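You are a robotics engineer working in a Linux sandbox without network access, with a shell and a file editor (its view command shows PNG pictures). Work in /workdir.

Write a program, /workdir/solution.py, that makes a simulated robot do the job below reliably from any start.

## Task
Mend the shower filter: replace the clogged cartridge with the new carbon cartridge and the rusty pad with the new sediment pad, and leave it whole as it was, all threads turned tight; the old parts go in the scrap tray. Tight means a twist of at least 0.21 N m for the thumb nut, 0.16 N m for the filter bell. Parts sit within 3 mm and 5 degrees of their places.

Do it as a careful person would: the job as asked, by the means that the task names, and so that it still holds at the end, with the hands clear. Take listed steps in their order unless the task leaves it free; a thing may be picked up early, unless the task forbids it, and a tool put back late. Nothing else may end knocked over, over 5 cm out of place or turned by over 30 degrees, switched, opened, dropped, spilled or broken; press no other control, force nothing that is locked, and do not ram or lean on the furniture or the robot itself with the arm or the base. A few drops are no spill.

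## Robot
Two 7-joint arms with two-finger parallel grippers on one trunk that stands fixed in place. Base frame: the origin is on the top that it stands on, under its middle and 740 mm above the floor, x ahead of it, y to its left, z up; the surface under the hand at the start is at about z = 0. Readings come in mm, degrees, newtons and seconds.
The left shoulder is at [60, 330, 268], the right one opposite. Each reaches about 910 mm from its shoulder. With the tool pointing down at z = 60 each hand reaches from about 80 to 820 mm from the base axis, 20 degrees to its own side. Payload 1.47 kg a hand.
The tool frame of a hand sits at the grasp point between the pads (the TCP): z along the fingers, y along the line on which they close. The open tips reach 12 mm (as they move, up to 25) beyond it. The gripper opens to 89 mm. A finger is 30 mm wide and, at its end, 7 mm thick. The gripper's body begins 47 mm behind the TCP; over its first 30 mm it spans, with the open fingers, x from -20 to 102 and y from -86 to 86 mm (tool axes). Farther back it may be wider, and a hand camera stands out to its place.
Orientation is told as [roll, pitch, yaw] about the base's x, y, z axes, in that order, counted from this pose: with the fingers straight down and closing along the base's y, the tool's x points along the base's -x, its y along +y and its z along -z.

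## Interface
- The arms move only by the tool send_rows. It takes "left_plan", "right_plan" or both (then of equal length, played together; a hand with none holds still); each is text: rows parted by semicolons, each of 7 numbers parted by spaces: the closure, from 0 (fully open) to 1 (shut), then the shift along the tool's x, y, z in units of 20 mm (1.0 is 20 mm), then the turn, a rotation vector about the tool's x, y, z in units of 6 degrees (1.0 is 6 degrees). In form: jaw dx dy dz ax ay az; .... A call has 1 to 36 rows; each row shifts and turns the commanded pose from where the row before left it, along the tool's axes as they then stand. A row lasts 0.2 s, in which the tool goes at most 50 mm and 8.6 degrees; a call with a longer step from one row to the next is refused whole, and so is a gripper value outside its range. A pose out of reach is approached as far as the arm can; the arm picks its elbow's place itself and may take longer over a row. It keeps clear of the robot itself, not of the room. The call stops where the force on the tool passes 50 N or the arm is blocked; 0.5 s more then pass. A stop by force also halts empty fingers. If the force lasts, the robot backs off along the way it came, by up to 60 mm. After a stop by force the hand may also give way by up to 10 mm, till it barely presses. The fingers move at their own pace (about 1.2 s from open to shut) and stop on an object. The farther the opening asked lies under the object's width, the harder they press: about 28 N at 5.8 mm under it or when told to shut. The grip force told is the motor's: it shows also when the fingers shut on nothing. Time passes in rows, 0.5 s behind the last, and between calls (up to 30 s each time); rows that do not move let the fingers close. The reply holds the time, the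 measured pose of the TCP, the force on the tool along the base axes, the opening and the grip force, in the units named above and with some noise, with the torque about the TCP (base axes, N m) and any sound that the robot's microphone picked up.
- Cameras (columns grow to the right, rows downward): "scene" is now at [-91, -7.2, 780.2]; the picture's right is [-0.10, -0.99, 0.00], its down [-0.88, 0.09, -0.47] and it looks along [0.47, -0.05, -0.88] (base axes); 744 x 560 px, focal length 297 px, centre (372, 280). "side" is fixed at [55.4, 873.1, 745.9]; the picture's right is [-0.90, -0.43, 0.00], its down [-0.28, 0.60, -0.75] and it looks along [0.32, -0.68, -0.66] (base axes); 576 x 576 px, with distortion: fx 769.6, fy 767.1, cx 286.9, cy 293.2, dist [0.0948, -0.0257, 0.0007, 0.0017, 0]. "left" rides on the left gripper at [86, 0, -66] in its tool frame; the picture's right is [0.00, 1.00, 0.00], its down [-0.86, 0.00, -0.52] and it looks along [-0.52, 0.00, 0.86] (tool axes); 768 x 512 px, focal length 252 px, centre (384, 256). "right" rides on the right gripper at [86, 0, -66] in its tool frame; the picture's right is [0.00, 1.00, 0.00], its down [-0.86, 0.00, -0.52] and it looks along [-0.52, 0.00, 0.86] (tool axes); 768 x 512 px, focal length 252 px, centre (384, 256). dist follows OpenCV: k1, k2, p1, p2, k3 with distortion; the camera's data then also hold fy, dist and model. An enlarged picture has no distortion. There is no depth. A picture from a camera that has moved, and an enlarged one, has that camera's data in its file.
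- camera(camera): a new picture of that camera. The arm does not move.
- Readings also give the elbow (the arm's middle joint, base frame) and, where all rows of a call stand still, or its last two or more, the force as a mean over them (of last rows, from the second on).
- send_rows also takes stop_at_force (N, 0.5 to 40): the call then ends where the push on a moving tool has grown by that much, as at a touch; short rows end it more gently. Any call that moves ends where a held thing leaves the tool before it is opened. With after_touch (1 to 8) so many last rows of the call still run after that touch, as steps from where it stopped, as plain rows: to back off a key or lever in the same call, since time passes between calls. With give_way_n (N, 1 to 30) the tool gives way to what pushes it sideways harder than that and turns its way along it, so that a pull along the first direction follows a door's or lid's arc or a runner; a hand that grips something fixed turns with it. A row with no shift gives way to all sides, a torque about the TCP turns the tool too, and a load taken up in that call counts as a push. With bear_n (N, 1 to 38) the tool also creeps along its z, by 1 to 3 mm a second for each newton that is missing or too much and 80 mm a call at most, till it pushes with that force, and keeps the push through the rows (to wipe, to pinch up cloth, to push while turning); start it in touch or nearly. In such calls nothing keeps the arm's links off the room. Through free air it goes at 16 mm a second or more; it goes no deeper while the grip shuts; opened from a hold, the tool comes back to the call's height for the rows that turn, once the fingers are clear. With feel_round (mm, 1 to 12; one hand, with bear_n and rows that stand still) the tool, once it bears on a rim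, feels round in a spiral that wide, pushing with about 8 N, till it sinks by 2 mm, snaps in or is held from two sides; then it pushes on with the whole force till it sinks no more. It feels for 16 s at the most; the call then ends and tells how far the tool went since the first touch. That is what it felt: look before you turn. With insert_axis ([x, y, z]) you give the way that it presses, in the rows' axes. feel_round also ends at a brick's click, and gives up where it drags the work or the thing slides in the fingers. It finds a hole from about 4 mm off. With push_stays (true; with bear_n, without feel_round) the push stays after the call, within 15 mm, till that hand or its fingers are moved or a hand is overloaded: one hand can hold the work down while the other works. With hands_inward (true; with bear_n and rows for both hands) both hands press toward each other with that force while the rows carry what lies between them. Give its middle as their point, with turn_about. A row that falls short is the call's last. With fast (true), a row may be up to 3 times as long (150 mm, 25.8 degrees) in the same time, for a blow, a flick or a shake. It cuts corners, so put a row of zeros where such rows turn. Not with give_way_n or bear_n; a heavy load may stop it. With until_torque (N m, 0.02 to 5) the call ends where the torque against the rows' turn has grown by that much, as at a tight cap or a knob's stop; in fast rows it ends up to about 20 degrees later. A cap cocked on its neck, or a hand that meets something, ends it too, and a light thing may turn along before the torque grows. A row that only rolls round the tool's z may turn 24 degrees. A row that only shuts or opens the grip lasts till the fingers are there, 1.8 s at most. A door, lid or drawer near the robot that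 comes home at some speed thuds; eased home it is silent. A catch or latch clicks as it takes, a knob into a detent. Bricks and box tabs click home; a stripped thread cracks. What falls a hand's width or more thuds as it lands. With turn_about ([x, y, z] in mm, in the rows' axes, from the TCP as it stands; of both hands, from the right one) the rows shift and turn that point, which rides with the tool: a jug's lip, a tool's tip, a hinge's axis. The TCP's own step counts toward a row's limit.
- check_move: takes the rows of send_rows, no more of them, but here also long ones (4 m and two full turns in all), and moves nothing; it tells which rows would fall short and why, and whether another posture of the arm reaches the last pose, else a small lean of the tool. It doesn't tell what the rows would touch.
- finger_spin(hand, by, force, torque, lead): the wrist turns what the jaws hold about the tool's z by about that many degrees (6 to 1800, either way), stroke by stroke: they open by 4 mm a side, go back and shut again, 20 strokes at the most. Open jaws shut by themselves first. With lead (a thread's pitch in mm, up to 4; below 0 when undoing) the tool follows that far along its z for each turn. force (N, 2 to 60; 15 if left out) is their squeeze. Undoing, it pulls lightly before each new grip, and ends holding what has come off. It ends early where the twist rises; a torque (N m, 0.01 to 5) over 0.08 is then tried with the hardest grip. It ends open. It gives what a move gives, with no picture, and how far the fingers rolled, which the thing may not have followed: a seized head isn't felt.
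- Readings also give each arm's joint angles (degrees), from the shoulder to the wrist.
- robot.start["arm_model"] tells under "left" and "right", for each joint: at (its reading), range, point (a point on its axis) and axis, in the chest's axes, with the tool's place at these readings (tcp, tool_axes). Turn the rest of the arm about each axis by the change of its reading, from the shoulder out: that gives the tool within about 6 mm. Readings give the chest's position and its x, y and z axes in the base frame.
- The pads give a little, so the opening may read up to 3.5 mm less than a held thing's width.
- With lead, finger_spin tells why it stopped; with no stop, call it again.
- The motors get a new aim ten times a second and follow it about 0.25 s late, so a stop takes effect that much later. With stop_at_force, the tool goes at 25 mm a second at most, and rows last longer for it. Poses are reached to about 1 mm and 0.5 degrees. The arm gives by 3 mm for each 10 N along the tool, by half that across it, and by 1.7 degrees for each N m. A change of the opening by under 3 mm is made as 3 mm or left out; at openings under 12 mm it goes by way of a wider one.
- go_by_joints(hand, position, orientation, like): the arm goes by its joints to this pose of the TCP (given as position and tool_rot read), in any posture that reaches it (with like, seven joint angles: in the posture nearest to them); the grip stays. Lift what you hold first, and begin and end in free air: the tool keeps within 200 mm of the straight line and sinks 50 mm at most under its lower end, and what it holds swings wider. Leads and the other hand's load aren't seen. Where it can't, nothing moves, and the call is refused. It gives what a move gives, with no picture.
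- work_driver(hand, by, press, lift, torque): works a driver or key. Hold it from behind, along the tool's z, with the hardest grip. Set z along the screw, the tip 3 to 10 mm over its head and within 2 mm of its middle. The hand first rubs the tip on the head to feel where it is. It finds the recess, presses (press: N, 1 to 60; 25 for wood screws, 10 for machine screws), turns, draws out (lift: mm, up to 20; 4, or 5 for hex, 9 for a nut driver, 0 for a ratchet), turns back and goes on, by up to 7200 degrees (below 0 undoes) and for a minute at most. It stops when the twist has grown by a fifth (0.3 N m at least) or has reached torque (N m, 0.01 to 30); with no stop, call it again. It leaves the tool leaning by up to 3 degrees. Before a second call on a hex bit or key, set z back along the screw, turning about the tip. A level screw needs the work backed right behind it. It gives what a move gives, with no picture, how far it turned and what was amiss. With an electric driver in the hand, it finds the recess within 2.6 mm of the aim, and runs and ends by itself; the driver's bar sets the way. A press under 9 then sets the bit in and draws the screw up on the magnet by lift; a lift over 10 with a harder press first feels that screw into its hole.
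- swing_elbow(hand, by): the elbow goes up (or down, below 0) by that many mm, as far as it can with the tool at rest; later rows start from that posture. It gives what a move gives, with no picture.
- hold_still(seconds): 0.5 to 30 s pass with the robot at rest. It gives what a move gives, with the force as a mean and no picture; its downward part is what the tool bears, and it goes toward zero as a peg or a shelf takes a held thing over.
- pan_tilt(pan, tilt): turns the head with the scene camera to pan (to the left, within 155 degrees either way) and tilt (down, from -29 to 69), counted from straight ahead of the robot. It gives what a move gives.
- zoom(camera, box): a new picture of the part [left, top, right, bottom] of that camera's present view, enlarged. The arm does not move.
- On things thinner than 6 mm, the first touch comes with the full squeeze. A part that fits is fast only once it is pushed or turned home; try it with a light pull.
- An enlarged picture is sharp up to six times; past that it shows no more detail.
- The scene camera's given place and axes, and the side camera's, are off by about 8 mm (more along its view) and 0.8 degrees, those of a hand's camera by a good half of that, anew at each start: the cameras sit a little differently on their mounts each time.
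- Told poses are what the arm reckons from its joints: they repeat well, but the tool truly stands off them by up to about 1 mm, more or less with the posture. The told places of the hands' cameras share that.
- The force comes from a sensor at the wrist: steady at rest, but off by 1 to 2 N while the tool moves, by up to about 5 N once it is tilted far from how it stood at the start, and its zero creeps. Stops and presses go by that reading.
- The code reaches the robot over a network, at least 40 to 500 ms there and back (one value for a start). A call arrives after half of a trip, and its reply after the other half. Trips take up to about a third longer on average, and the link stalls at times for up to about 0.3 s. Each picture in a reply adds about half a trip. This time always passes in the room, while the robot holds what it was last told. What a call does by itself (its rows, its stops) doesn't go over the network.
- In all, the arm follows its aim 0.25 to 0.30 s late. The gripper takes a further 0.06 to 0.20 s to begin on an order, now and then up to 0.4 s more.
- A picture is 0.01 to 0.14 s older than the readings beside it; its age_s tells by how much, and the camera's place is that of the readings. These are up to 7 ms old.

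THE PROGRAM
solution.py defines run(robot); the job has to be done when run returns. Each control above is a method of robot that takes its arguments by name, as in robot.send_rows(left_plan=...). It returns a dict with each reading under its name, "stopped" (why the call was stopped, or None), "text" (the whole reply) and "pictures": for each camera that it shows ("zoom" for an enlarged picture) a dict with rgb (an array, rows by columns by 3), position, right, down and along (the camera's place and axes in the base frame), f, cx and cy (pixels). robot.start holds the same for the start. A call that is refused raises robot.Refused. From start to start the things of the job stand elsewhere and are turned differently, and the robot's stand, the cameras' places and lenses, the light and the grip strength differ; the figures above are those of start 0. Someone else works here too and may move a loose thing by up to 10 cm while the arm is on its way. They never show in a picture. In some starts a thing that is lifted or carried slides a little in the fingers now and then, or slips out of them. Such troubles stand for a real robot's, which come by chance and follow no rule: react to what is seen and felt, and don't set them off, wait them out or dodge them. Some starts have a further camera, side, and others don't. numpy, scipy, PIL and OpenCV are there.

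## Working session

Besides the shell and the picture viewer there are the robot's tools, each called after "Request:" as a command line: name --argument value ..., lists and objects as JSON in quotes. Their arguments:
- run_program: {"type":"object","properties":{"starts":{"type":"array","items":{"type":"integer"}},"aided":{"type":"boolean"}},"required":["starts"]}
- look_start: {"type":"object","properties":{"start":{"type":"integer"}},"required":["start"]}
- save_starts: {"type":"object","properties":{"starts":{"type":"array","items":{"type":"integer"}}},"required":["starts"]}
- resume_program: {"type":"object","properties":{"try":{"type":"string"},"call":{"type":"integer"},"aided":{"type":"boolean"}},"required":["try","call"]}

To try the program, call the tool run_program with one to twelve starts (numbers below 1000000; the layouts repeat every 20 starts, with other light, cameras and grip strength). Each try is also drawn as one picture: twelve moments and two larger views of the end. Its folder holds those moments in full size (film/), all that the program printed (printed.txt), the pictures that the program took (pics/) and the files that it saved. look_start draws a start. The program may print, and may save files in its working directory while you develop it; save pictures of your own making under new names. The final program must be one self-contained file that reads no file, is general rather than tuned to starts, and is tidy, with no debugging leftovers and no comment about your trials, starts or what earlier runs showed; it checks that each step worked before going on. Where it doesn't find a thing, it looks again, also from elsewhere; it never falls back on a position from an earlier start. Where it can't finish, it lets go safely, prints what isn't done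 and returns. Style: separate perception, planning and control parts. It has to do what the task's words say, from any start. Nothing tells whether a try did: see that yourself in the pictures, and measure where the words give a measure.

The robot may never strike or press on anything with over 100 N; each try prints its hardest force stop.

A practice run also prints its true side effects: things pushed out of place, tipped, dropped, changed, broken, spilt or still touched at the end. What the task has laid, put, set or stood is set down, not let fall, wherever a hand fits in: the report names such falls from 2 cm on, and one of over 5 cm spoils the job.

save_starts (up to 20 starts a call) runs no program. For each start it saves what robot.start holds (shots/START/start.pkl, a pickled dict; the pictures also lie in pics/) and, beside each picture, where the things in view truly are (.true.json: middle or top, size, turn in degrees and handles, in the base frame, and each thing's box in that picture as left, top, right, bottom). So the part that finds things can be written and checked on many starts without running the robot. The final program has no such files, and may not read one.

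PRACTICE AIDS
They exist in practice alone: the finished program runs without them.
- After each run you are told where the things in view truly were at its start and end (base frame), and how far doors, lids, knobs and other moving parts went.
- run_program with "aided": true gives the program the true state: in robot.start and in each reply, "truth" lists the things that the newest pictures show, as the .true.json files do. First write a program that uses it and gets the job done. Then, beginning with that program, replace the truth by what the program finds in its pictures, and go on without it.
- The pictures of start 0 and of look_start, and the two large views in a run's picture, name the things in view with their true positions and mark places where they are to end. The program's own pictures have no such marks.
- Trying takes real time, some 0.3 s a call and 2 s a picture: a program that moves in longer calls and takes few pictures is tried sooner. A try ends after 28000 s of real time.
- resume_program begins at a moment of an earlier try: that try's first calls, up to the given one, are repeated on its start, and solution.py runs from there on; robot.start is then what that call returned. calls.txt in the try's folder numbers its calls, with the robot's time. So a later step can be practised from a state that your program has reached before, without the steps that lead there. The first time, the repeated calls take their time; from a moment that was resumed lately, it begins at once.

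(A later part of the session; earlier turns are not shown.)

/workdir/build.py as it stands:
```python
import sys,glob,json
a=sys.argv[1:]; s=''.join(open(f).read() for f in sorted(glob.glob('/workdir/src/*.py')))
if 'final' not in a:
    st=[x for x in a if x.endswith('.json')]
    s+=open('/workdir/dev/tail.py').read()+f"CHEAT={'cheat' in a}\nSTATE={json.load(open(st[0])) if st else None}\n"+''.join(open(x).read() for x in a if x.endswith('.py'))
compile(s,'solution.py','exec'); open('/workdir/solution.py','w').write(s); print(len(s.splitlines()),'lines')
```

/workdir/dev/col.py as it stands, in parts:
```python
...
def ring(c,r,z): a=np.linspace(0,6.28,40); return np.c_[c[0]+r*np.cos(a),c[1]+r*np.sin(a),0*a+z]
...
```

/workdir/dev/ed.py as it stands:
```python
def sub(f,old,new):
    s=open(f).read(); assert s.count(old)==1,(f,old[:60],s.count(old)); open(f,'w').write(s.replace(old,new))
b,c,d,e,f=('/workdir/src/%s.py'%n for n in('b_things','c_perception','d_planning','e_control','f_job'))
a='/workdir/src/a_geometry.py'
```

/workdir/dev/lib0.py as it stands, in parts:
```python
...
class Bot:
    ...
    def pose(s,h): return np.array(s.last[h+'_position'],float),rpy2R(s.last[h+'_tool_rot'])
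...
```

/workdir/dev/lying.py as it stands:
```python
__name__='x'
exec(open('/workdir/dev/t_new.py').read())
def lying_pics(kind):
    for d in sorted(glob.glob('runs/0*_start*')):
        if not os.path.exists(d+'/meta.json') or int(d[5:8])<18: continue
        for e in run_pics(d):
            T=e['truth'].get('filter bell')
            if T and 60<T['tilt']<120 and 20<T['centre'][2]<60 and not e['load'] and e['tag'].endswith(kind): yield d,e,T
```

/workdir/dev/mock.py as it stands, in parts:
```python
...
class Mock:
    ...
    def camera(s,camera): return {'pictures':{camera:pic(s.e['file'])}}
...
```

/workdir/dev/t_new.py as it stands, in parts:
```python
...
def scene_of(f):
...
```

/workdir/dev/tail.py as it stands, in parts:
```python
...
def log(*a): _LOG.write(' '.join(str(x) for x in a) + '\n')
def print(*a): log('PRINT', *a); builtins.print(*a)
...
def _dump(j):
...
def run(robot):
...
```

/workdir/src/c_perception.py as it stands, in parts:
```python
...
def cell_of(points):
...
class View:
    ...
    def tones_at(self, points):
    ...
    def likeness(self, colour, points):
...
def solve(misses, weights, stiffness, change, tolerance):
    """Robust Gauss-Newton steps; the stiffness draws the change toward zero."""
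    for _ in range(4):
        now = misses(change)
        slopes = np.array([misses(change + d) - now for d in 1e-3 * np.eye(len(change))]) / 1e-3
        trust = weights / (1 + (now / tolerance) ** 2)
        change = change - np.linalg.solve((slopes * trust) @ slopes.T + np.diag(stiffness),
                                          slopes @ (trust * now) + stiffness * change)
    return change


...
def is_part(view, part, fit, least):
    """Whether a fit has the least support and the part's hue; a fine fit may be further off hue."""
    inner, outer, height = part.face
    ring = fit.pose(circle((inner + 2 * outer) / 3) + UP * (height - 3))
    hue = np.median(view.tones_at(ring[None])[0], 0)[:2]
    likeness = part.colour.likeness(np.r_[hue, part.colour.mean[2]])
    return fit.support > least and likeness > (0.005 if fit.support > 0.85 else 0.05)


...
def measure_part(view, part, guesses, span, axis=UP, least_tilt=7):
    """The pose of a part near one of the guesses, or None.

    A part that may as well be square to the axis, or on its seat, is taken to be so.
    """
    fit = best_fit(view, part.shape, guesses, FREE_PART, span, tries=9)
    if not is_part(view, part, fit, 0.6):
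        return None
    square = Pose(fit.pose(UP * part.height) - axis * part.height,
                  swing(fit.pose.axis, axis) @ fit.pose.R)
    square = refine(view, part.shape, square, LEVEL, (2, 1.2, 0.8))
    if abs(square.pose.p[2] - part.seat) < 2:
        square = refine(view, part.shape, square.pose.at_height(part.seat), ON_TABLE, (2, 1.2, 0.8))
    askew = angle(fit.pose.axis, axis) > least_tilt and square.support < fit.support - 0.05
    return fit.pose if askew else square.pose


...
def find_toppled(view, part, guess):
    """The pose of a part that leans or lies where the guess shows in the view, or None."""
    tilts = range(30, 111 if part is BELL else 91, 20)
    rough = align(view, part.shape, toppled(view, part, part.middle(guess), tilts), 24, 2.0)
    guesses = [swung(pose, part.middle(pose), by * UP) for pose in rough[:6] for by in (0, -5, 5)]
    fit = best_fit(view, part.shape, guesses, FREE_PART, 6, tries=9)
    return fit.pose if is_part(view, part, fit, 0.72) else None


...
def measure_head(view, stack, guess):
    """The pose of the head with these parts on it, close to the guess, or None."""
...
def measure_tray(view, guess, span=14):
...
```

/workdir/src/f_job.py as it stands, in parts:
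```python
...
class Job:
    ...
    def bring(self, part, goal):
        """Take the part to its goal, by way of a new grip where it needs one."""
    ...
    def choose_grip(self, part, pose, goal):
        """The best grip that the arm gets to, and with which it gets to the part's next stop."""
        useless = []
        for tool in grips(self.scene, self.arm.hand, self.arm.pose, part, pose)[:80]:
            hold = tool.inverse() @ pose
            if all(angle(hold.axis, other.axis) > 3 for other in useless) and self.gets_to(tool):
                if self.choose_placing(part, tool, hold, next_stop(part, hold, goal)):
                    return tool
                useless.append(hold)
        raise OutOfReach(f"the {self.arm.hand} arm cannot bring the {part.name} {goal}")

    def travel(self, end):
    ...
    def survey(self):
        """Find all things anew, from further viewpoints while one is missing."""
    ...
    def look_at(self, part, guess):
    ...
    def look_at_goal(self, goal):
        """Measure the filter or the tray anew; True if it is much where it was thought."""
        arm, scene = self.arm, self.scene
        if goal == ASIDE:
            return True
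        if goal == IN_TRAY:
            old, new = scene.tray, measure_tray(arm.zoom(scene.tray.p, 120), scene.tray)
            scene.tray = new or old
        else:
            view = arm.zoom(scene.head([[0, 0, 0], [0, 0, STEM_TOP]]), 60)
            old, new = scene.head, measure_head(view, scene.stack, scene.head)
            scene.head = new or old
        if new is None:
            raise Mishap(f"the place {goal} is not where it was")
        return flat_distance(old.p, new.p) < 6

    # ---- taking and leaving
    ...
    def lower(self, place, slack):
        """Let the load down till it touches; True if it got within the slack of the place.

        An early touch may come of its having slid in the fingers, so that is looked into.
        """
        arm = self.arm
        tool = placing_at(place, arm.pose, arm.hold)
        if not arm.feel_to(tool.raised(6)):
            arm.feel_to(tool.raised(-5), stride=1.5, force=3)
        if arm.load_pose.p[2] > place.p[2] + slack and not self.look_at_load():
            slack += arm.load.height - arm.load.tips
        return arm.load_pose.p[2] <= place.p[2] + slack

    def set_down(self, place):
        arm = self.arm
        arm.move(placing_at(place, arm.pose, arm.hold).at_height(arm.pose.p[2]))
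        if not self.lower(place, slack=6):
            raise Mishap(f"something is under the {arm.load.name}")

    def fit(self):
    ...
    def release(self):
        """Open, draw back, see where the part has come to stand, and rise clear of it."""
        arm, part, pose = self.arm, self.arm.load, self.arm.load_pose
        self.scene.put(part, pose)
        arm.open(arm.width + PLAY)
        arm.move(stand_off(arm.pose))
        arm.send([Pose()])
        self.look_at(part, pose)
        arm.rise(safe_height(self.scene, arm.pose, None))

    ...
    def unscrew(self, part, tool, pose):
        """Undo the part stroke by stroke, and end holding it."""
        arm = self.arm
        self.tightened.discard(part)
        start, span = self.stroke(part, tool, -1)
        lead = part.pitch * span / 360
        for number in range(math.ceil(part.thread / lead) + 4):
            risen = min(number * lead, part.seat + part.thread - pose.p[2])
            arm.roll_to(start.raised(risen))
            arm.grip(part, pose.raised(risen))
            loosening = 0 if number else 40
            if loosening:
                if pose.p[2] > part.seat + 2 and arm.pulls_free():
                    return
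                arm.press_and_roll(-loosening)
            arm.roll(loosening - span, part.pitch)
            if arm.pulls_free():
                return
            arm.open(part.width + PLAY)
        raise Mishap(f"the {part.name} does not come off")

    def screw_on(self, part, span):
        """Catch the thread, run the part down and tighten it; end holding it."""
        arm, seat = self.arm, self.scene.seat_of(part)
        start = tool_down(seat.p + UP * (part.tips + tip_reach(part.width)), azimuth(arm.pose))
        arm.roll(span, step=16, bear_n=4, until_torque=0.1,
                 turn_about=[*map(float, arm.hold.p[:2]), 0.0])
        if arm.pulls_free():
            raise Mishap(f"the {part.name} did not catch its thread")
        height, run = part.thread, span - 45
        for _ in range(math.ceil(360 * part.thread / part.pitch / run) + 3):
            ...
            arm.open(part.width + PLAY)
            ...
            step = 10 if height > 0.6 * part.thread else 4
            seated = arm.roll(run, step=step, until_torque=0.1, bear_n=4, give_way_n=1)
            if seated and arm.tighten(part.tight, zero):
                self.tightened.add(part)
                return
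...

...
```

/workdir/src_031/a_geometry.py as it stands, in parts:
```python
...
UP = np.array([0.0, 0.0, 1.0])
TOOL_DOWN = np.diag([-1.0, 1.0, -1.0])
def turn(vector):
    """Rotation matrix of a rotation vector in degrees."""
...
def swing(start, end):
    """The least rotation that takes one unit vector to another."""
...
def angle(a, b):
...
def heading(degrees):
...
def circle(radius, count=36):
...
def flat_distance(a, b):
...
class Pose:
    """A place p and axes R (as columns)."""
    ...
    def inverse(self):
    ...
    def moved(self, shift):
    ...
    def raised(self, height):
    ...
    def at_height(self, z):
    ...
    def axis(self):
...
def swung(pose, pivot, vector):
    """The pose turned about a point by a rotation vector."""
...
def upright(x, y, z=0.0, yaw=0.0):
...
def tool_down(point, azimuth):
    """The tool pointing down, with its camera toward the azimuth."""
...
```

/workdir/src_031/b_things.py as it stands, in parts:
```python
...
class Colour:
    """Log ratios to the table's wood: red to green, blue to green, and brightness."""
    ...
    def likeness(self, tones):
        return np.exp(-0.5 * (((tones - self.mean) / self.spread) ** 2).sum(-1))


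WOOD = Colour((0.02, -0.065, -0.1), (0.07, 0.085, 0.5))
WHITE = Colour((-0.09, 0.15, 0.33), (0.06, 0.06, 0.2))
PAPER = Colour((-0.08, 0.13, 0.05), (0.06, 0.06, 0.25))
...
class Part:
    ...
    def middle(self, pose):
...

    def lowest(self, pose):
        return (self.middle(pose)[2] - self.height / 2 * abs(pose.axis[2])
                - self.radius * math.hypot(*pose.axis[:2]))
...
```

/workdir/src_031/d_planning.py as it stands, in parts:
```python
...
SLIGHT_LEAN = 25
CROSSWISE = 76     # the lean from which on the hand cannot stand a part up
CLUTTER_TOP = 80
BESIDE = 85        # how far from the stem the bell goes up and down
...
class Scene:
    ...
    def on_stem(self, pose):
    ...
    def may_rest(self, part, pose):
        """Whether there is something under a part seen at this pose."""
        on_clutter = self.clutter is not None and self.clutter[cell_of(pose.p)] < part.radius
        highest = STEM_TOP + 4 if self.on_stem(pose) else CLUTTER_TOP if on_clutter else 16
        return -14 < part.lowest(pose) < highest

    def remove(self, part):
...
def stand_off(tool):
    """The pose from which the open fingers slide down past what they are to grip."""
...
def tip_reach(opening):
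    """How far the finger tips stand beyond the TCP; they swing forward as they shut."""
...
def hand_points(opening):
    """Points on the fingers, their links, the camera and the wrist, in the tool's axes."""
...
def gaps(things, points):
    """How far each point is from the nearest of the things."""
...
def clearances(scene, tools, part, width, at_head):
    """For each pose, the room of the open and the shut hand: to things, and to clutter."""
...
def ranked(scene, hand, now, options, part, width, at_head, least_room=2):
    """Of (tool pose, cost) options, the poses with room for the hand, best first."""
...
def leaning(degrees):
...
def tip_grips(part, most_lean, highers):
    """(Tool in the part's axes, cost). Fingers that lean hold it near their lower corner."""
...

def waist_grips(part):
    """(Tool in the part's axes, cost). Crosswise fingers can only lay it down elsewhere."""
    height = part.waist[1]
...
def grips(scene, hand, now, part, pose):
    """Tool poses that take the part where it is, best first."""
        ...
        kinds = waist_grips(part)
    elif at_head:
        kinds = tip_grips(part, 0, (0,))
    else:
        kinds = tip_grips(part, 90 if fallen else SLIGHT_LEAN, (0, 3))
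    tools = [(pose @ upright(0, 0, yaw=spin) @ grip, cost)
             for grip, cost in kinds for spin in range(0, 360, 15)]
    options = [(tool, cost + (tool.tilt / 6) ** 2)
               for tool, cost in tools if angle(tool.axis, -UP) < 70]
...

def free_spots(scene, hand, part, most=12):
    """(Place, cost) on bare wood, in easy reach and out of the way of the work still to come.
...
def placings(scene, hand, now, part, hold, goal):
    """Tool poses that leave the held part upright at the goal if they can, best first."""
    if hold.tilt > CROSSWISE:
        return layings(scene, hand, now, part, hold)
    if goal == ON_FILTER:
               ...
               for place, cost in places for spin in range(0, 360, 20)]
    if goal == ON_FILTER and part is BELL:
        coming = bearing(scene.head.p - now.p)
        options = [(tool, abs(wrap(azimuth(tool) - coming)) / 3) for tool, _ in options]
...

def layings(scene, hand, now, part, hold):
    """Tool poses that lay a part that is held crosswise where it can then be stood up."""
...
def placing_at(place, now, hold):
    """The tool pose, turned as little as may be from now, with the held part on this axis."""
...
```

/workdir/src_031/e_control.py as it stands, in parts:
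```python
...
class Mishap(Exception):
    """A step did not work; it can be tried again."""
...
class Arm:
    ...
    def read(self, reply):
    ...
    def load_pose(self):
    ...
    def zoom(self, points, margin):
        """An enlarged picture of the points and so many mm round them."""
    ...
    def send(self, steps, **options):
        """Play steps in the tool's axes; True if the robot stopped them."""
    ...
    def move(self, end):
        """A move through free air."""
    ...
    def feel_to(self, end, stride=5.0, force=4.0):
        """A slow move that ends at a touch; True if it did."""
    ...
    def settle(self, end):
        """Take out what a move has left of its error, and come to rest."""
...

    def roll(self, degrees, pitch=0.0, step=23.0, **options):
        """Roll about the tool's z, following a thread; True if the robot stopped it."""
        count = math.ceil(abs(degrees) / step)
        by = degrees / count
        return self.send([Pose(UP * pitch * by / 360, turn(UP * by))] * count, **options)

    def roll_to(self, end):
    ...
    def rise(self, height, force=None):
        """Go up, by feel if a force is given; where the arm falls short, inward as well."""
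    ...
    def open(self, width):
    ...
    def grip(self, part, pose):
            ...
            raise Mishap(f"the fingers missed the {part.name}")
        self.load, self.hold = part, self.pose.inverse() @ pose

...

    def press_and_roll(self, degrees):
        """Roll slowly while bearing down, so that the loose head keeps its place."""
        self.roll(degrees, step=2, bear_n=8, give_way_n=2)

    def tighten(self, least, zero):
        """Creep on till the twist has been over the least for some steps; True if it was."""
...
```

```bash
cd /workdir && python - <<'E'
exec(open('dev/ed.py').read())
# --- perception
sub(c,'''    likeness = part.colour.likeness(np.r_[hue, part.colour.mean[2]])
    return fit.support > least and likeness > (0.005 if fit.support > 0.85 else 0.05)
''','''    own, grey = (colour.hue_likeness(hue) for colour in (part.colour, GREY))
    return fit.support > least and own > max(0.005 if fit.support > 0.85 else 0.05, grey / 3)


def stands_out(view, part, pose):
    """Whether most of what surrounds a part in the view is of another hue."""
    around = Pose(part.middle(pose), view.pose.R)(circle(1.5 * part.radius))
    return np.median(part.colour.hue_likeness(view.tones_at(around[None])[0, :, :2])) < 0.1
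''')
sub(b,'''        return np.exp(-0.5 * (((tones - self.mean) / self.spread) ** 2).sum(-1))
''','''        return np.exp(-0.5 * (((tones - self.mean) / self.spread) ** 2).sum(-1))

    def hue_likeness(self, tones):
        return Colour(self.mean[:2], self.spread[:2]).likeness(tones[..., :2])
''')
sub(c,"hue = np.median(view.tones_at(ring[None])[0], 0)[:2]","hue = np.median(view.tones_at(ring[None])[0], 0)")
sub(c,"view.tones_at(around[None])[0, :, :2]","view.tones_at(around[None])")
sub(c,'''    """The pose of a part that leans or lies where the guess shows in the view, or None."""
''','''    """The pose of a part that leans or lies where the guess shows in the view, or None.

    From its side the nut looks like any grey corner, so it has to stand out as well.
    """
''')
sub(c,'''    return fit.pose if is_part(view, part, fit, 0.72) else None
''','''    found = is_part(view, part, fit, 0.72) and (part is not NUT or stands_out(view, part, fit.pose))
    return fit.pose if found else None
''')
sub(c,"if not is_part(view, part, fit, 0.6):","if not is_part(view, part, fit, 0.72 if part is NUT else 0.6):")
# --- scene
sub(d,'''        """Whether there is something under a part seen at this pose."""
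        on_clutter = self.clutter is not None and self.clutter[cell_of(pose.p)] < part.radius
        highest = STEM_TOP + 4 if self.on_stem(pose) else CLUTTER_TOP if on_clutter else 16
        return -14 < part.lowest(pose) < highest
''','''        """Whether a part seen at this pose has room there, and something under it."""
        if self.on_stem(pose):
            return part.lowest(pose) < STEM_TOP + 4
        rims = pose(np.vstack([circle(part.radius) + UP * z for z in (0, part.face[2])]))
        on_clutter = self.clutter is not None and self.clutter[cell_of(pose.p)] < part.radius
        return (-14 < part.lowest(pose) < (CLUTTER_TOP if on_clutter else 16)
                and gaps([(BASE, self.head), *ROBOT], rims).min() > -6)

    def shun(self, place):
        """Note that the table is not bare at this place."""
        self.bare = np.minimum(self.bare, np.linalg.norm(TABLE - place, axis=2) - 40)
''')
# --- control
sub(e,'''    def roll(self, degrees, pitch=0.0, step=23.0, **options):
        """Roll about the tool's z, following a thread; True if the robot stopped it."""
        count = math.ceil(abs(degrees) / step)
        by = degrees / count
        return self.send([Pose(UP * pitch * by / 360, turn(UP * by))] * count, **options)
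''','''    def ease_down(self, height):
        """Press the load down, giving way and then feeling round; True once it is this low."""
        for manner in ({"give_way_n": 1}, {"feel_round": 3}):
            self.send([Pose()] * 20, bear_n=8, **manner)
            if self.load_pose.p[2] <= height:
                return True
        return False

    def roll(self, degrees, step=23.0, **options):
        """Roll about the tool's z; True if the robot stopped it."""
        count = math.ceil(abs(degrees) / step)
        return self.send([Pose(R=turn(UP * degrees / count))] * count, **options)
''')
sub(e,'''    def press_and_roll(self, degrees):
        """Roll slowly while bearing down, so that the loose head keeps its place."""
        self.roll(degrees, step=2, bear_n=8, give_way_n=2)
''','''    def spin(self, degrees, step, **options):
        """Roll along a thread, with a light push so that the loose head does not rock."""
        return self.roll(degrees, step, bear_n=4, give_way_n=1, **options)

    def press_and_roll(self, degrees):
        """Roll slowly against a tight thread, with a push that holds the head in its place."""
        self.roll(degrees, step=2, bear_n=8, give_way_n=2)
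''')
# --- job
sub(f,"arm.roll(loosening - span, part.pitch)","arm.spin(loosening - span, step=20)")
sub(f,'''            seated = arm.roll(run, step=step, until_torque=0.1, bear_n=4, give_way_n=1)
            if seated and arm.tighten(part.tight, zero):
''','''            if arm.spin(run, step, until_torque=0.1) and arm.tighten(part.tight, zero):
''')
sub(f,'''        for _ in range(4):
            entry = placing_at(place.at_height(foot), arm.pose, arm.hold)
            arm.move(entry)
            arm.settle(entry)
            if self.lower(place, slack=3):
                break
''','''        for retry in range(3):
            entry = placing_at(place.at_height(foot), arm.pose, arm.hold)
            arm.move(entry)
            arm.settle(entry)
            if self.lower(place, slack=3) or (retry and arm.ease_down(place.p[2] + 3)):
                break
''')
sub(f,'''        if not self.lower(place, slack=6):
''','''        if not self.lower(place, slack=6):
            self.scene.shun(place.p)
''')
sub(f,'''            old, new = scene.tray, measure_tray(arm.zoom(scene.tray.p, 120), scene.tray)
            scene.tray = new or old
        else:
            view = arm.zoom(scene.head([[0, 0, 0], [0, 0, STEM_TOP]]), 60)
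            old, new = scene.head, measure_head(view, scene.stack, scene.head)
            scene.head = new or old
        if new is None:
            raise Mishap(f"the place {goal} is not where it was")
        return flat_distance(old.p, new.p) < 6
''','''            old, new = scene.tray, measure_tray(arm.zoom(scene.tray.p, 120), scene.tray)
            scene.tray = new or old
        else:
            view = arm.zoom(scene.head([[0, 0, 0], [0, 0, STEM_TOP]]), 60)
            old, new = scene.head, measure_head(view, scene.stack, scene.head)
            scene.head = new or old
        if new is None:
            raise Mishap(f"the place {goal} is not where it was")
        return flat_distance(old.p, new.p) < 10
''')
E
sed -i 's/print(.near.);/print("near");/' dev/t_nut.py; python dev/t_nut.py 'runs/031_*' 'runs/02[46]_*' | awk '/near/||/others/||$3=="True"||NR<23' | cut -c1-70 | awk 'NR>22||$3!="True"'; cat dev/t_grips.py
```

```text
130
near
031_start160 670 False 0.59 29.6 [237.0, 62.0, 13.0] 54 -3
others
031_start160 523 True 0.9 288.4 [-34.0, -23.0, 16.0] 86 1
031_start160 668 True 0.88 271.5 [-30.0, 18.0, 16.0] 48 1
031_start160 403 True 0.85 106.8 [188.0, -7.0, 15.0] 87 0
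031_start160 716 True 0.82 39.9 [227.0, 51.0, 11.0] 89 -3
031_start160 559 True 0.8 60.4 [247.0, 33.0, 13.0] 84 -2
031_start160 591 True 0.8 108.0 [189.0, -8.0, 18.0] 86 3
exec(open('/workdir/dev/lying.py').read())
seen=set()
for d,e,T in lying_pics('survey/look'):
    k=(d,tuple(np.round(np.array(T['centre'])/20)))
    if k in seen or abs(e['p'][0]-220)>3: continue
    seen.add(k); v=V(e); c=np.array(T['centre'])
    sc=scene_of(sorted(glob.glob(d+'/state_*.json'),key=lambda f:int(f.split('_')[-1][:-5]))[-1]); sc.remove(BELL)
    p=align(v,BELL.shape,toppled(v,BELL,c,(90,)),8)[0]; w=min((T['yaw']+90*k for k in range(4)),key=lambda w:abs(wrap(w-bearing(p.axis)))); p=Pose(c-65.5*heading(w),swing(UP,heading(w)))
    out=[]; t0=time.time()
    for hand in ('left','right'):
        now=tool_down([220,0,400],180); G=grips(sc,hand,now,BELL,p)
        if not G: out.append('-'); continue
        t=G[0]; hold=t.inverse()@p; P=placings(sc,hand,t,BELL,hold,ASIDE); room=clearances(sc,[t],BELL,63,False)[0][0]
        out.append(f"lean {hold.tilt:.0f} tilt {t.tilt:.0f} roll {roll_of(hand,t):.0f} room {room:.0f} places {len(P)} |")
    print(d[5:],c[:2],round(wrap(w)),*out,f'{time.time()-t0:.1f}s')
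```

```bash
cd /workdir && cat dev/lying.py | head -30; cat > dev/t_edge.py <<'E'
exec(open('/workdir/dev/lying.py').read())
sc=scene_of('/workdir/runs/031_start160/state_433.json'); sc.remove(NUT)
for m,t in (([-34,-23,16],86),([-30,18,16],48),([188,-7,15],87),([227,51,11],89),([247,33,13],84),([231,91,18],89)):
    print(m,[int(sc.may_rest(NUT,Pose(m,turn(t*heading(w)))@Pose(-7*UP))) for w in range(0,180,30)])
for part in (NUT,RING,NEW_PAD,NEW_CARTRIDGE): print(part.name,[(round(angle(g.axis,-UP)*np.sign(g.axis[0])),round(c)) for g,c in tip_grips(part,90,(0,3))][8:])
for part in (NUT,RING,NEW_PAD,NEW_CARTRIDGE):
  for c in ([231,91],[300,60],[150,120],[350,-40]):
    out=[]
    for w in range(-102,78,30):
        p=Pose([*c,part.radius],swing(UP,heading(w)))@Pose(-UP*part.height/2); s=''
        for hand in ('left','right'):
            G=grips(sc,hand,tool_down([220,0,400],180),part,p)
            s+=f"{(G[0].inverse()@p).tilt:3.0f}/{clearances(sc,G[:1],part,part.width,False)[0][0]:<3.0f}" if G else '   -   '
        out.append(s)
    print(part.name[:9],c,'|'.join(out))
E
python dev/t_edge.py
```

```text
__name__='x'
exec(open('/workdir/dev/t_new.py').read())
def lying_pics(kind):
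    for d in sorted(glob.glob('runs/0*_start*')):
        if not os.path.exists(d+'/meta.json') or int(d[5:8])<18: continue
        for e in run_pics(d):
            T=e['truth'].get('filter bell')
            if T and 60<T['tilt']<120 and 20<T['centre'][2]<60 and not e['load'] and e['tag'].endswith(kind): yield d,e,T
[-34, -23, 16] [0, 0, 0, 0, 0, 0]
[-30, 18, 16] [0, 0, 0, 0, 0, 0]
[188, -7, 15] [0, 0, 0, 0, 0, 0]
[227, 51, 11] [0, 0, 0, 0, 0, 0]
[247, 33, 13] [0, 0, 0, 0, 0, 0]
[231, 91, 18] [1, 1, 1, 1, 1, 1]
thumb nut [(-45, 124), (-62, 167)]
mineral ring [(-45, 124), (-62, 167)]
new sediment pad [(-45, 124), (-62, 167)]
new carbon cartridge [(-20, 50), (-20, 62), (32, 80), (32, 92), (-32, 80), (-32, 92), (45, 112), (45, 124), (-45, 112), (-45, 124), (-62, 155), (-62, 167)]
thumb nut [231, 91]    -      -   |   -      -   |   -      -   |   -      -   |   -      -   |   -      -   
thumb nut [300, 60]    -      -   |   -      -   |   -      -   |   -      -   |   -      -   |   -      -   
thumb nut [150, 120]    -      -   |   -      -   |   -      -   |   -      -   |   -      -   |   -      -   
thumb nut [350, -40]    -      -   |   -      -   |   -      -   |   -      -   |   -      -   |   -      -   
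mineral r [231, 91]    -      -   |   -      -   |   -      -   | 62/-2  62/-2 | 32/9   62/8  | 32/21  62/18 
mineral r [300, 60]  62/-4    -   | 62/3   62/3  | 62/16  32/8  | 62/19  32/18 | 62/31  62/28 | 62/25  62/25 
mineral r [150, 120]  62/-3    -   |   -      -   |   -      -   | 62/-3  62/-3 | 32/3   32/3  | 32/6   62/13 
mineral r [350, -40]  62/3   32/-2 | 62/-2  62/-2 | 62/-2  32/-2 | 62/4   62/4  | 32/9   62/11 | 32/21  62/23 
new sedim [231, 91]    -      -   |   -      -   |   -      -   | 62/-2  62/-2 | 32/10  62/10 | 32/21  62/20 
new sedim [300, 60]  62/-2    -   | 62/3   62/3  | 62/16  32/8  | 62/19  32/18 | 62/33  62/33 | 62/23  62/19 
new sedim [150, 120]  62/-3    -   |   -      -   | 62/-5  62/-5 | 62/-3  62/-3 | 32/2   62/5  | 62/14  62/14 
new sedim [350, -40]  62/3   32/-2 | 62/-2  62/-2 | 62/-2  32/-2 | 62/4   62/4  | 32/11  62/12 | 32/20  62/24 
new carbo [231, 91]    -      -   |   -      -   |   -      -   | 62/-4  45/-4 | 45/11  45/11 | 45/20  62/20 
new carbo [300, 60]  62/-3    -   | 62/3   45/3  | 62/16  45/9  | 62/19  45/19 | 62/33  62/33 | 62/23  62/23 
new carbo [150, 120]  62/-3    -   |   -      -   | 62/-4  62/-4 | 62/-3  62/-3 | 45/3   45/3  | 45/10  62/14 
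new carbo [350, -40]  62/3   45/-0 | 62/-2  45/-2 | 62/-2  45/-2 | 62/4   32/2  | 45/13  62/13 | 45/25  62/25 
```

```bash
cd /workdir && python - <<'E'
exec(open('dev/ed.py').read())
sub(b,'''    def lowest(self, pose):
''','''    def reversed(self, pose):
        """The pose end for end. Only the bell, which has a waist, is not the same either way."""
        return pose if self.waist else pose @ Pose(UP * self.height, TOOL_DOWN)

    def lowest(self, pose):
''')
sub(d,'''CROSSWISE = 76     # the lean from which on the hand cannot stand a part up
''','''CROSSWISE = 76     # the lean from which on the hand cannot stand the bell up
STEEPEST = 55      # the tilt of the hand at which the other parts are left to settle upright
''')
sub(d,'''def waist_grips(part):
''','''def crosswise_grip(part):
    """(Tool in the part's axes, cost), with the finger tips just past its axis."""
    return Pose(UP * part.height / 2, leaning(-90)) @ Pose([0, 0, 7 - tip_reach(part.width)]), 60


def waist_grips(part):
''')
sub(d,'''    elif at_head:
        kinds = tip_grips(part, 0, (0,))
    else:
        kinds = tip_grips(part, 90 if fallen else SLIGHT_LEAN, (0, 3))
    tools = [(pose @ upright(0, 0, yaw=spin) @ grip, cost)
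             for grip, cost in kinds for spin in range(0, 360, 15)]
''','''    elif fallen:
        kinds = tip_grips(part, 90, (0,)) + [crosswise_grip(part)]
    else:
        kinds = tip_grips(part, 0, (0,)) if at_head else tip_grips(part, SLIGHT_LEAN, (0, 3))
    ends = [pose] if part.waist else [pose, part.reversed(pose)]
    tools = [(end @ upright(0, 0, yaw=spin) @ grip, cost)
             for end in ends for grip, cost in kinds for spin in range(0, 360, 15)]
''')
sub(b,'''        """The pose end for end. Only the bell, which has a waist, is not the same either way."""
        return pose if self.waist else pose @ Pose(UP * self.height, TOOL_DOWN)
''','''        """The pose end for end; all parts but the bell are the same either way."""
        return pose @ Pose(UP * self.height, TOOL_DOWN)
''')
sub(d,"ends = [pose] if part.waist else [pose, part.reversed(pose)]","ends = [pose] if part is BELL else [pose, part.reversed(pose)]")
sub(d,'''def free_spots(scene''','''def hold_of(part, tool, pose):
    """The part's pose in the tool's axes, taken with its top toward the hand and its camera."""
    hold = tool.inverse() @ pose
    return hold if part is BELL or hold.axis @ [1, 0, -2] > 0 else part.reversed(hold)


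def free_spots(scene''')
sub(d,'''    if hold.tilt > CROSSWISE:
        return layings(''','''    if part is BELL and hold.tilt > CROSSWISE:
        return layings(''')
sub(d,'''    if goal == ON_FILTER and part is BELL:
        coming''','''    if part is not BELL and hold.tilt > STEEPEST:
        options = [(on_rim(part, tool, hold), cost) for tool, cost in options]
    if part is BELL and goal == ON_FILTER:
        coming''')
sub(d,'''def layings(scene''','''def on_rim(part, tool, hold):
    """The tool swung up to its steepest tilt, with the part's rim just over the table."""
    axis = np.cross(tool.axis, -UP)
    by = (angle(tool.axis, -UP) - STEEPEST) * axis / np.linalg.norm(axis)
    tool = swung(tool, part.middle(tool @ hold), by)
    return tool.raised(4 - part.lowest(tool @ hold))


def layings(scene''')
sub(e,"self.load, self.hold = part, self.pose.inverse() @ pose","self.load, self.hold = part, hold_of(part, self.pose, pose)")
sub(f,"            hold = tool.inverse() @ pose\n","            hold = hold_of(part, tool, pose)\n")
sub(f,'''        arm, part, pose = self.arm, self.arm.load, self.arm.load_pose
        self.scene.put(part, pose)
''','''        arm, part, pose = self.arm, self.arm.load, self.arm.load_pose
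        if SLIGHT_LEAN < pose.tilt < STEEPEST:
            pose = upright(*part.middle(pose)[:2])
        self.scene.put(part, pose)
''')
sub(f,"arm.feel_to(tool.raised(-5), stride=1.5, force=3)","arm.feel_to(tool.raised(-6), stride=1.5, force=3)")
E
sed -i 's/(G\[0\].inverse()@p).tilt:3.0f}\/{clearances(sc,G\[:1\],part,part.width,False)\[0\]\[0\]:<3.0f}"/hold_of(part,G[0],p).tilt:3.0f}\/{clearances(sc,G[:1],part,part.width,False)[0][0]:<3.0f}"+("" if w!=-12 else f"[{len(placings(sc,hand,G[0],part,hold_of(part,G[0],p),ASIDE))}]")/' dev/t_edge.py; python dev/t_edge.py | tail -16
```

```text
thumb nut [231, 91]  90/-3  90/1  | 90/-3  90/-3 |   -      -   |   -      -   | 90/-3  90/-3 | 90/-3  90/-3 
thumb nut [300, 60]  90/11  90/11 | 90/11  90/11 | 90/10  90/10 | 90/15 [78] 90/9  [102]| 90/20  90/20 | 90/22  90/22 
thumb nut [150, 120]  90/14  90/14 | 90/-4  90/17 | 90/-2  90/20 | 90/7  [78] 90/7  [102]| 90/4   90/4  | 90/4   90/4  
thumb nut [350, -40]  90/13  90/13 | 90/-1  90/-1 | 90/-2  90/-2 | 90/-2 [78] 90/-1 [106]| 90/0   90/0  | 90/8   90/8  
mineral r [231, 91]  90/4   90/4  | 90/6   90/4  |   -      -   |   -      -   | 90/-5  90/-5 | 90/4   90/4  
mineral r [300, 60]  90/11  90/11 | 90/17  90/17 | 90/7   90/15 | 90/14 [81] 90/19 [110]| 90/18  90/18 | 90/21  90/21 
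mineral r [150, 120]  90/16  90/16 | 90/5   90/17 | 90/4   90/24 | 90/6  [81] 90/6  [110]| 90/3   90/3  | 90/4   90/4  
mineral r [350, -40]  90/15  90/15 | 90/-2  90/-2 | 90/-1  90/-1 | 90/-1 [81] 90/-1 [114]| 90/1   90/1  | 90/16  90/16 
new sedim [231, 91]  90/4   90/4  | 90/6   90/4  |   -      -   |   -      -   | 90/-5  90/-5 | 90/4   90/4  
new sedim [300, 60]  90/11  90/11 | 90/17  90/17 | 90/7   90/15 | 90/14 [76] 90/19 [101]| 90/18  90/18 | 90/21  90/21 
new sedim [150, 120]  90/16  90/16 | 90/5   90/17 | 90/4   90/24 | 90/6  [76] 90/6  [99]| 90/3   90/3  | 90/4   90/4  
new sedim [350, -40]  90/15  90/15 | 90/-2  90/-2 | 90/-1  90/-1 | 90/-1 [76] 90/-1 [102]| 90/1   90/1  | 90/16  90/16 
new carbo [231, 91]  90/4   90/4  | 90/6   90/4  | 32/-1  62/2  | 62/-4 [103] 45/-4 [87]| 45/11  45/11 | 90/4   90/4  
new carbo [300, 60]  90/11  90/11 | 90/17  90/17 | 90/7   90/15 | 90/14 [100] 90/19 [123]| 90/18  90/18 | 90/21  90/21 
new carbo [150, 120]  90/16  90/16 | 90/5   90/17 | 90/4   90/24 | 90/6  [100] 90/6  [121]| 90/3   90/3  | 90/4   90/4  
new carbo [350, -40]  90/15  90/15 | 45/7   62/11 | 90/-1  90/-1 | 62/4  [101] 32/2  [133]| 45/13  62/13 | 90/16  90/16 
```

```bash
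cd /workdir && python - <<'E'
exec(open('dev/ed.py').read())
sub(d,'''def crosswise_grip(part):
    """(Tool in the part's axes, cost), with the finger tips just past its axis."""
    return Pose(UP * part.height / 2, leaning(-90)) @ Pose([0, 0, 7 - tip_reach(part.width)]), 60
''','''def crosswise_grips(part):
    """(Tool in the part's axes, cost), with the finger tips just past its axis."""
    tips = Pose([0, 0, 6 - tip_reach(part.width)])
    return [(Pose(UP * part.height / 2, leaning(lean)) @ tips, 240 - 2 * abs(lean))
            for lean in (-90, -76, 76, 62)]
''')
sub(d,"tip_grips(part, 90, (0,)) + [crosswise_grip(part)]","tip_grips(part, 90, (0,)) + crosswise_grips(part)")
sub(d,"hold.axis @ [1, 0, -2] > 0","hold.axis @ [2, 0, -3] > 0")
E
sed -i 's/hold_of(part,G\[0\],p).tilt:3.0f/angle(hold_of(part,G[0],p).axis,-UP):3.0f/; s/for part in (NUT,RING,NEW_PAD,NEW_CARTRIDGE):$/for part in (NUT,RING,NEW_CARTRIDGE):/; s/\[150,120\],\[350,-40\]/[265,45],[170,80]/' dev/t_edge.py; python dev/t_edge.py | tail -12
```

```text
thumb nut [231, 91]  76/5   76/5  | 90/-2  76/2  |   -    62/-3 |   -      -   | 62/3   62/3  | 76/7   76/7  
thumb nut [300, 60]  90/11  90/11 | 90/11  90/11 | 90/11  90/11 | 90/15 [78] 90/9  [102]| 90/21  90/21 | 90/22  90/22 
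thumb nut [265, 45]    -      -   |   -      -   |   -      -   | 90/-4 [78] 90/-4 [102]| 76/3   76/3  | 76/3   76/3  
thumb nut [170, 80]  90/-4  90/-4 |   -      -   |   -      -   |   -      -   |   -      -   |   -      -   
mineral r [231, 91]  90/5   90/5  | 90/6   90/5  |   -    62/-4 | 90/-5 [82] 90/-5 [110]| 90/-4  90/-4 | 90/5   90/5  
mineral r [300, 60]  90/11  90/11 | 90/17  90/17 | 90/7   90/15 | 90/14 [80] 90/20 [110]| 90/18  90/18 | 90/22  90/22 
mineral r [265, 45]    -      -   |   -      -   |   -      -   | 76/3  [72]104/3  [117]| 90/3   90/3  | 90/4   90/4  
mineral r [170, 80]  90/-3  90/-3 | 90/-2  62/2  | 90/-3  90/-3 |   -    62/-4 [0]|   -      -   |   -      -   
new carbo [231, 91]  90/5   90/5  | 90/6   90/5  | 32/-1  62/2  | 90/-5 [99] 90/-5 [123]| 45/11  45/11 | 90/5   90/5  
new carbo [300, 60]  90/11  90/11 | 90/17  90/17 | 90/7   90/15 | 90/14 [100] 90/20 [123]| 90/18  90/18 | 90/22  90/22 
new carbo [265, 45]  45/-1  62/-1 |   -      -   | 62/-3  45/-4 | 76/3  [99]104/3  [123]| 90/3   90/3  | 90/4   90/4  
new carbo [170, 80]  45/2   62/10 | 32/4   62/2  | 90/-3  90/-3 | 32/-5 [106] 62/-4 [117]| 62/-5  62/-5 | 62/-4  62/-4 
```

```bash
cd /workdir && cat > dev/x_edge.py <<'E'
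# stand each small part on its edge just before it is needed
def _on_edge(job, part, rng):
    arm, sc = job.arm, job.scene; pose = sc.loose[part]
    kinds = [g for g, c in tip_grips(part, 45, (0,)) if angle(g.axis, -UP) > 40 and g.axis[0] * tip_grips(part, 90, (0,))[-1][0].axis[0] > 0]
    opts = [(pose @ upright(0, 0, yaw=s) @ g, 0) for g in kinds for s in range(0, 360, 15)]
    tool = next(filter(job.gets_to, ranked(sc, arm.hand, arm.pose, opts, part, part.width, False, 8)[:30]), None)
    if tool is None: log('EDGE no lean grip', part.name); return
    arm.open(part.width + PLAY); job.travel(stand_off(tool)); new = job.look_at(part, pose); tool = tool.moved(part.middle(new) - part.middle(pose))
    arm.settle(stand_off(tool)); arm.feel_to(tool); arm.settle(tool); arm.grip(part, new); sc.remove(part); arm.rise(220)
    opts = []
    for p, c in free_spots(sc, arm.hand, part):
        for w in range(0, 360, 30):
            t = tool_down(p, w) @ Pose(R=turn([0, 45 if arm.hold.axis[0] < 0 else -45, 0]))
            t = min((t, tool_down(p, w) @ Pose(R=turn([0, -45 if arm.hold.axis[0] < 0 else 45, 0]))), key=lambda t: -(t @ arm.hold).tilt)
            t = t.moved(p - part.middle(t @ arm.hold)); t = t.raised(2 - min(part.lowest(t @ arm.hold), t(hand_points(part.width))[:, 2].min())); opts.append((t, c + rng.uniform(0, 80)))
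    tool = next(filter(job.gets_to, ranked(sc, arm.hand, arm.pose, opts, part, part.width, False)[:30]), None)
    if tool is None: log('EDGE no place', part.name); return
    job.travel(tool.raised(15)); arm.feel_to(tool.raised(-2), 1.5, 3); sc.last_slip = arm.load_pose; sc.put(part, None)
    arm.open(part.width + PLAY); arm.rise(300); job.survey(); T = _TRUTH[part.name]
    log('EDGE', part.name, T['centre'], 'tilt', T['tilt'], 'seen', sc.loose[part] and round(sc.loose[part].tilt), 'call', _CTX['n']); _dump(job)
def main(job, spy):
    rng = np.random.default_rng(int(spy.start['left_position'][0] * 10)); done = set(); bring = job.bring
    def wrapped(part, goal):
        if goal == ON_FILTER and part is not BELL and part not in done:
            done.add(part); _on_edge(job, part, rng)
        return bring(part, goal)
    job.bring = wrapped; job.run()
    log('EDGE end', [(n[:9], _TRUTH[n]['centre'][2], _TRUTH[n]['tilt']) for n in _PARTS])
E
python build.py dev/x_edge.py
```

```text
1923 lines
```

Request:
run_program --starts '[170,171,173,174]' --aided true

```text
start 170: the program ran to its end; ended at 1089 s after 763 calls; force stops 0; side effects: none; picture: runs/036_start170/film.png
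truly, at the start (base frame, mm): filter head middle [165.0, -15.0, 64.0], turned -65.0 degrees; new carbon cartridge middle [252.0, 279.0, 29.0], turned -113.0 degrees; mineral ring middle [165.0, -15.0, 96.0], turned -65.0 degrees; new sediment pad middle [299.0, 184.0, 13.0], turned 112.0 degrees; thumb nut middle [165.0, -15.0, 123.0], turned -65.0 degrees; filter bell middle [165.0, -15.0, 102.0], turned -65.0 degrees; clogged cartridge middle [165.0, -15.0, 67.0], turned -65.0 degrees; rusty pad middle [165.0, -15.0, 110.0], turned -65.0 degrees; scrap top [239.0, -189.0, 4.0], turned -86.0 degrees; folded blue t-shirt middle [417.0, -425.0, 31.0], turned -89.0 degrees; folded blue t-shirt middle [427.0, -421.0, 10.0], turned -91.0 degrees; shower filter leaflet middle [446.0, 330.0, 133.0], turned -89.0 degrees; yellow t-shirt middle [420.0, -96.0, 28.0], its own corners (two of the hem, then the upper outer ends) [[357.0, -78.0, 2.0], [386.0, -165.0, 2.0], [416.0, -192.0, 1.0], [376.0, -14.0, 1.0]], the middle of its top edge [520.0, -117.0, 2.0], 20% lying open; scrap tray middle [239.0, -189.0, 15.0], turned -86.0 degrees; spares board middle [248.0, 196.0, 4.0], turned -86.0 degrees; iron heat dial middle [770.0, -125.0, 218.0], turned to 0.0 degrees (shut 0.0, open 270.0)
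truly, at the end (base frame, mm): filter head middle [166.0, -15.0, 64.0], turned -65.0 degrees; new carbon cartridge middle [165.0, -15.0, 67.0], turned -99.0 degrees; mineral ring middle [166.0, -16.0, 96.0], turned -80.0 degrees; new sediment pad middle [166.0, -15.0, 110.0], turned 63.0 degrees; thumb nut middle [166.0, -15.0, 123.0], turned -116.0 degrees; filter bell middle [166.0, -15.0, 102.0], turned -2.0 degrees; clogged cartridge middle [241.0, -224.0, 25.0], turned -88.0 degrees; rusty pad middle [237.0, -153.0, 10.0], turned -48.0 degrees; scrap top [239.0, -189.0, 4.0], turned -86.0 degrees; yellow t-shirt middle [420.0, -96.0, 28.0], its own corners (two of the hem, then the upper outer ends) [[357.0, -78.0, 2.0], [386.0, -165.0, 2.0], [416.0, -192.0, 1.0], [376.0, -14.0, 1.0]], the middle of its top edge [520.0, -117.0, 2.0], 20% lying open; scrap tray middle [239.0, -189.0, 15.0], turned -86.0 degrees; spares board middle [248.0, 196.0, 4.0], turned -86.0 degrees
truly, parts that move: iron heat dial turns from 0 (shut) to 270 (open) degrees: 0 at the start, 0 to 0 on the way, 0 at the end
Trouble: the left arm cannot bring the new carbon cartridge on the filter.
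The filter is mended and the old parts are in the scrap tray.

start 171: the program ran to its end; ended at 1127 s after 780 calls; force stops 0; side effects: none; picture: runs/036_start171/film.png
truly, at the start (base frame, mm): filter head middle [179.0, 179.0, 64.0], turned -116.0 degrees; new carbon cartridge middle [240.0, 452.0, 29.0], turned 90.0 degrees; mineral ring middle [179.0, 179.0, 96.0], turned -116.0 degrees; new sediment pad middle [322.0, 321.0, 11.0], turned 162.0 degrees; thumb nut middle [179.0, 179.0, 123.0], turned -116.0 degrees; filter bell middle [179.0, 179.0, 102.0], turned -116.0 degrees; clogged cartridge middle [179.0, 179.0, 67.0], turned -116.0 degrees; rusty pad middle [179.0, 179.0, 110.0], turned -116.0 degrees; scrap top [296.0, 8.0, 4.0], turned -89.0 degrees; shower filter leaflet middle [501.0, 540.0, 133.0], turned -90.0 degrees; yellow t-shirt middle [470.0, 104.0, 28.0], its own corners (two of the hem, then the upper outer ends) [[407.0, 122.0, 2.0], [436.0, 35.0, 2.0], [466.0, 8.0, 1.0], [426.0, 186.0, 1.0]], the middle of its top edge [570.0, 83.0, 2.0], 20% lying open; scrap tray middle [296.0, 8.0, 15.0], turned -89.0 degrees; spares board middle [263.0, 391.0, 4.0], turned -89.0 degrees; folded blue t-shirt middle [467.0, -225.0, 31.0], turned -89.0 degrees
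truly, at the end (base frame, mm): filter head middle [175.0, 181.0, 64.0], turned -119.0 degrees; new carbon cartridge middle [175.0, 181.0, 67.0], turned -114.0 degrees; mineral ring middle [175.0, 182.0, 96.0], turned -99.0 degrees; new sediment pad middle [175.0, 181.0, 110.0], turned 113.0 degrees; thumb nut middle [175.0, 181.0, 123.0], turned 125.0 degrees; filter bell middle [175.0, 181.0, 102.0], turned -105.0 degrees; clogged cartridge middle [296.0, 42.0, 25.0], turned -137.0 degrees; rusty pad middle [296.0, -28.0, 10.0], turned -165.0 degrees; scrap top [296.0, 8.0, 4.0], turned -89.0 degrees; scrap tray middle [296.0, 8.0, 15.0], turned -89.0 degrees
Trouble: the new carbon cartridge is not where it was expected.
The filter is mended and the old parts are in the scrap tray.

start 173: the program ran to its end; ended at 1191 s after 771 calls; force stops 0; side effects: none; picture: runs/036_start173/film.png
truly, at the start (base frame, mm): filter head middle [131.0, 68.0, 64.0], turned -86.0 degrees; new carbon cartridge middle [246.0, 341.0, 26.0], turned 136.0 degrees; mineral ring middle [131.0, 68.0, 96.0], turned -86.0 degrees; new sediment pad middle [140.0, 193.0, 13.0], turned -19.0 degrees; thumb nut middle [131.0, 68.0, 123.0], turned -86.0 degrees; filter bell middle [131.0, 68.0, 102.0], turned -86.0 degrees; clogged cartridge middle [131.0, 68.0, 67.0], turned -86.0 degrees; rusty pad middle [131.0, 68.0, 110.0], turned -86.0 degrees; scrap top [189.0, -124.0, 4.0], turned -105.0 degrees; shower filter leaflet middle [410.0, 349.0, 133.0], turned -88.0 degrees; yellow t-shirt middle [370.0, -46.0, 28.0], its own corners (two of the hem, then the upper outer ends) [[307.0, -28.0, 2.0], [336.0, -115.0, 2.0], [366.0, -142.0, 1.0], [326.0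, 36.0, 1.0]], the middle of its top edge [470.0, -67.0, 2.0], 20% lying open; iron heat dial middle [720.0, -75.0, 218.0], turned to 0.0 degrees (shut 0.0, open 270.0); iron middle [720.0, -90.0, 215.0], turned 90.0 degrees; scrap tray middle [189.0, -124.0, 15.0], turned -105.0 degrees; folded blue t-shirt middle [367.0, -375.0, 31.0], turned -89.0 degrees
truly, at the end (base frame, mm): filter head middle [132.0, 68.0, 64.0], turned -86.0 degrees; new carbon cartridge middle [132.0, 69.0, 67.0], turned 161.0 degrees; mineral ring middle [132.0, 68.0, 96.0], turned -89.0 degrees; new sediment pad middle [132.0, 69.0, 110.0], turned 21.0 degrees; thumb nut middle [132.0, 68.0, 123.0], turned 67.0 degrees; filter bell middle [132.0, 68.0, 102.0], turned -155.0 degrees; clogged cartridge middle [196.0, -91.0, 25.0], turned -86.0 degrees; rusty pad middle [180.0, -158.0, 10.0], turned -87.0 degrees; scrap top [189.0, -124.0, 4.0], turned -105.0 degrees; yellow t-shirt middle [370.0, -46.0, 28.0], its own corners (two of the hem, then the upper outer ends) [[307.0, -28.0, 2.0], [336.0, -115.0, 2.0], [366.0, -142.0, 1.0], [326.0, 36.0, 1.0]], the middle of its top edge [470.0, -67.0, 2.0], 20% lying open; scrap tray middle [189.0, -124.0, 15.0], turned -105.0 degrees
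truly, parts that move: iron heat dial turns from 0 (shut) to 270 (open) degrees: 0 at the start, 0 to 0 on the way, 0 at the end; pink mailer right inner wall turns from 90 (shut) to 0 (open) degrees: 0 at the start, 0 to 0 on the way, 0 at the end; pink mailer right outer wall turns from 90 (shut) to 0 (open) degrees: -0 at the start, -0 to -0 on the way, -0 at the end; pink mailer right wall top turns from 90 (shut) to 0 (open) degrees: 0 at the start, 0 to 0 on the way, 0 at the end
Trouble: the new carbon cartridge is not where it was expected.
The filter is mended and the old parts are in the scrap tray.

start 174: the program ran to its end; ended at 1152 s after 675 calls; force stops 0; side effects: none; picture: runs/036_start174/film.png
truly, at the start (base frame, mm): filter head middle [238.0, 82.0, 64.0], turned -83.0 degrees; new carbon cartridge middle [323.0, 370.0, 26.0], turned 175.0 degrees; mineral ring middle [238.0, 82.0, 96.0], turned -83.0 degrees; new sediment pad middle [313.0, 259.0, 14.0], turned 68.0 degrees; thumb nut middle [238.0, 82.0, 123.0], turned -83.0 degrees; filter bell middle [238.0, 82.0, 102.0], turned -83.0 degrees; clogged cartridge middle [238.0, 82.0, 67.0], turned -83.0 degrees; rusty pad middle [238.0, 82.0, 110.0], turned -83.0 degrees; scrap top [300.0, -95.0, 4.0], turned -92.0 degrees; spares board middle [285.0, 275.0, 4.0], turned -99.0 degrees; scrap tray middle [300.0, -95.0, 15.0], turned -92.0 degrees; yellow t-shirt middle [470.0, 4.0, 28.0], its own corners (two of the hem, then the upper outer ends) [[407.0, 22.0, 2.0], [436.0, -65.0, 2.0], [466.0, -92.0, 1.0], [426.0, 86.0, 1.0]], the middle of its top edge [570.0, -17.0, 2.0], 20% lying open; shower filter leaflet middle [508.0, 432.0, 133.0], turned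 -89.0 degrees
truly, at the end (base frame, mm): filter head middle [239.0, 83.0, 64.0], turned -87.0 degrees; new carbon cartridge middle [238.0, 83.0, 67.0], turned 107.0 degrees; mineral ring middle [239.0, 83.0, 96.0], turned -87.0 degrees; new sediment pad middle [239.0, 83.0, 110.0], turned 28.0 degrees; thumb nut middle [239.0, 83.0, 123.0], turned 61.0 degrees; filter bell middle [239.0, 83.0, 102.0], turned -63.0 degrees; clogged cartridge middle [301.0, -61.0, 25.0], turned -106.0 degrees; rusty pad middle [298.0, -131.0, 10.0], turned -145.0 degrees; scrap top [300.0, -95.0, 4.0], turned -92.0 degrees; scrap tray middle [300.0, -95.0, 15.0], turned -92.0 degrees; yellow t-shirt middle [470.0, 4.0, 28.0], its own corners (two of the hem, then the upper outer ends) [[407.0, 22.0, 2.0], [436.0, -65.0, 2.0], [466.0, -92.0, 1.0], [426.0, 86.0, 1.0]], the middle of its top edge [570.0, -17.0, 2.0], 20% lying open
Trouble: the arm fell short.
Trouble: the right arm cannot bring the new carbon cartridge on the filter.
The filter is mended and the old parts are in the scrap tray.
```

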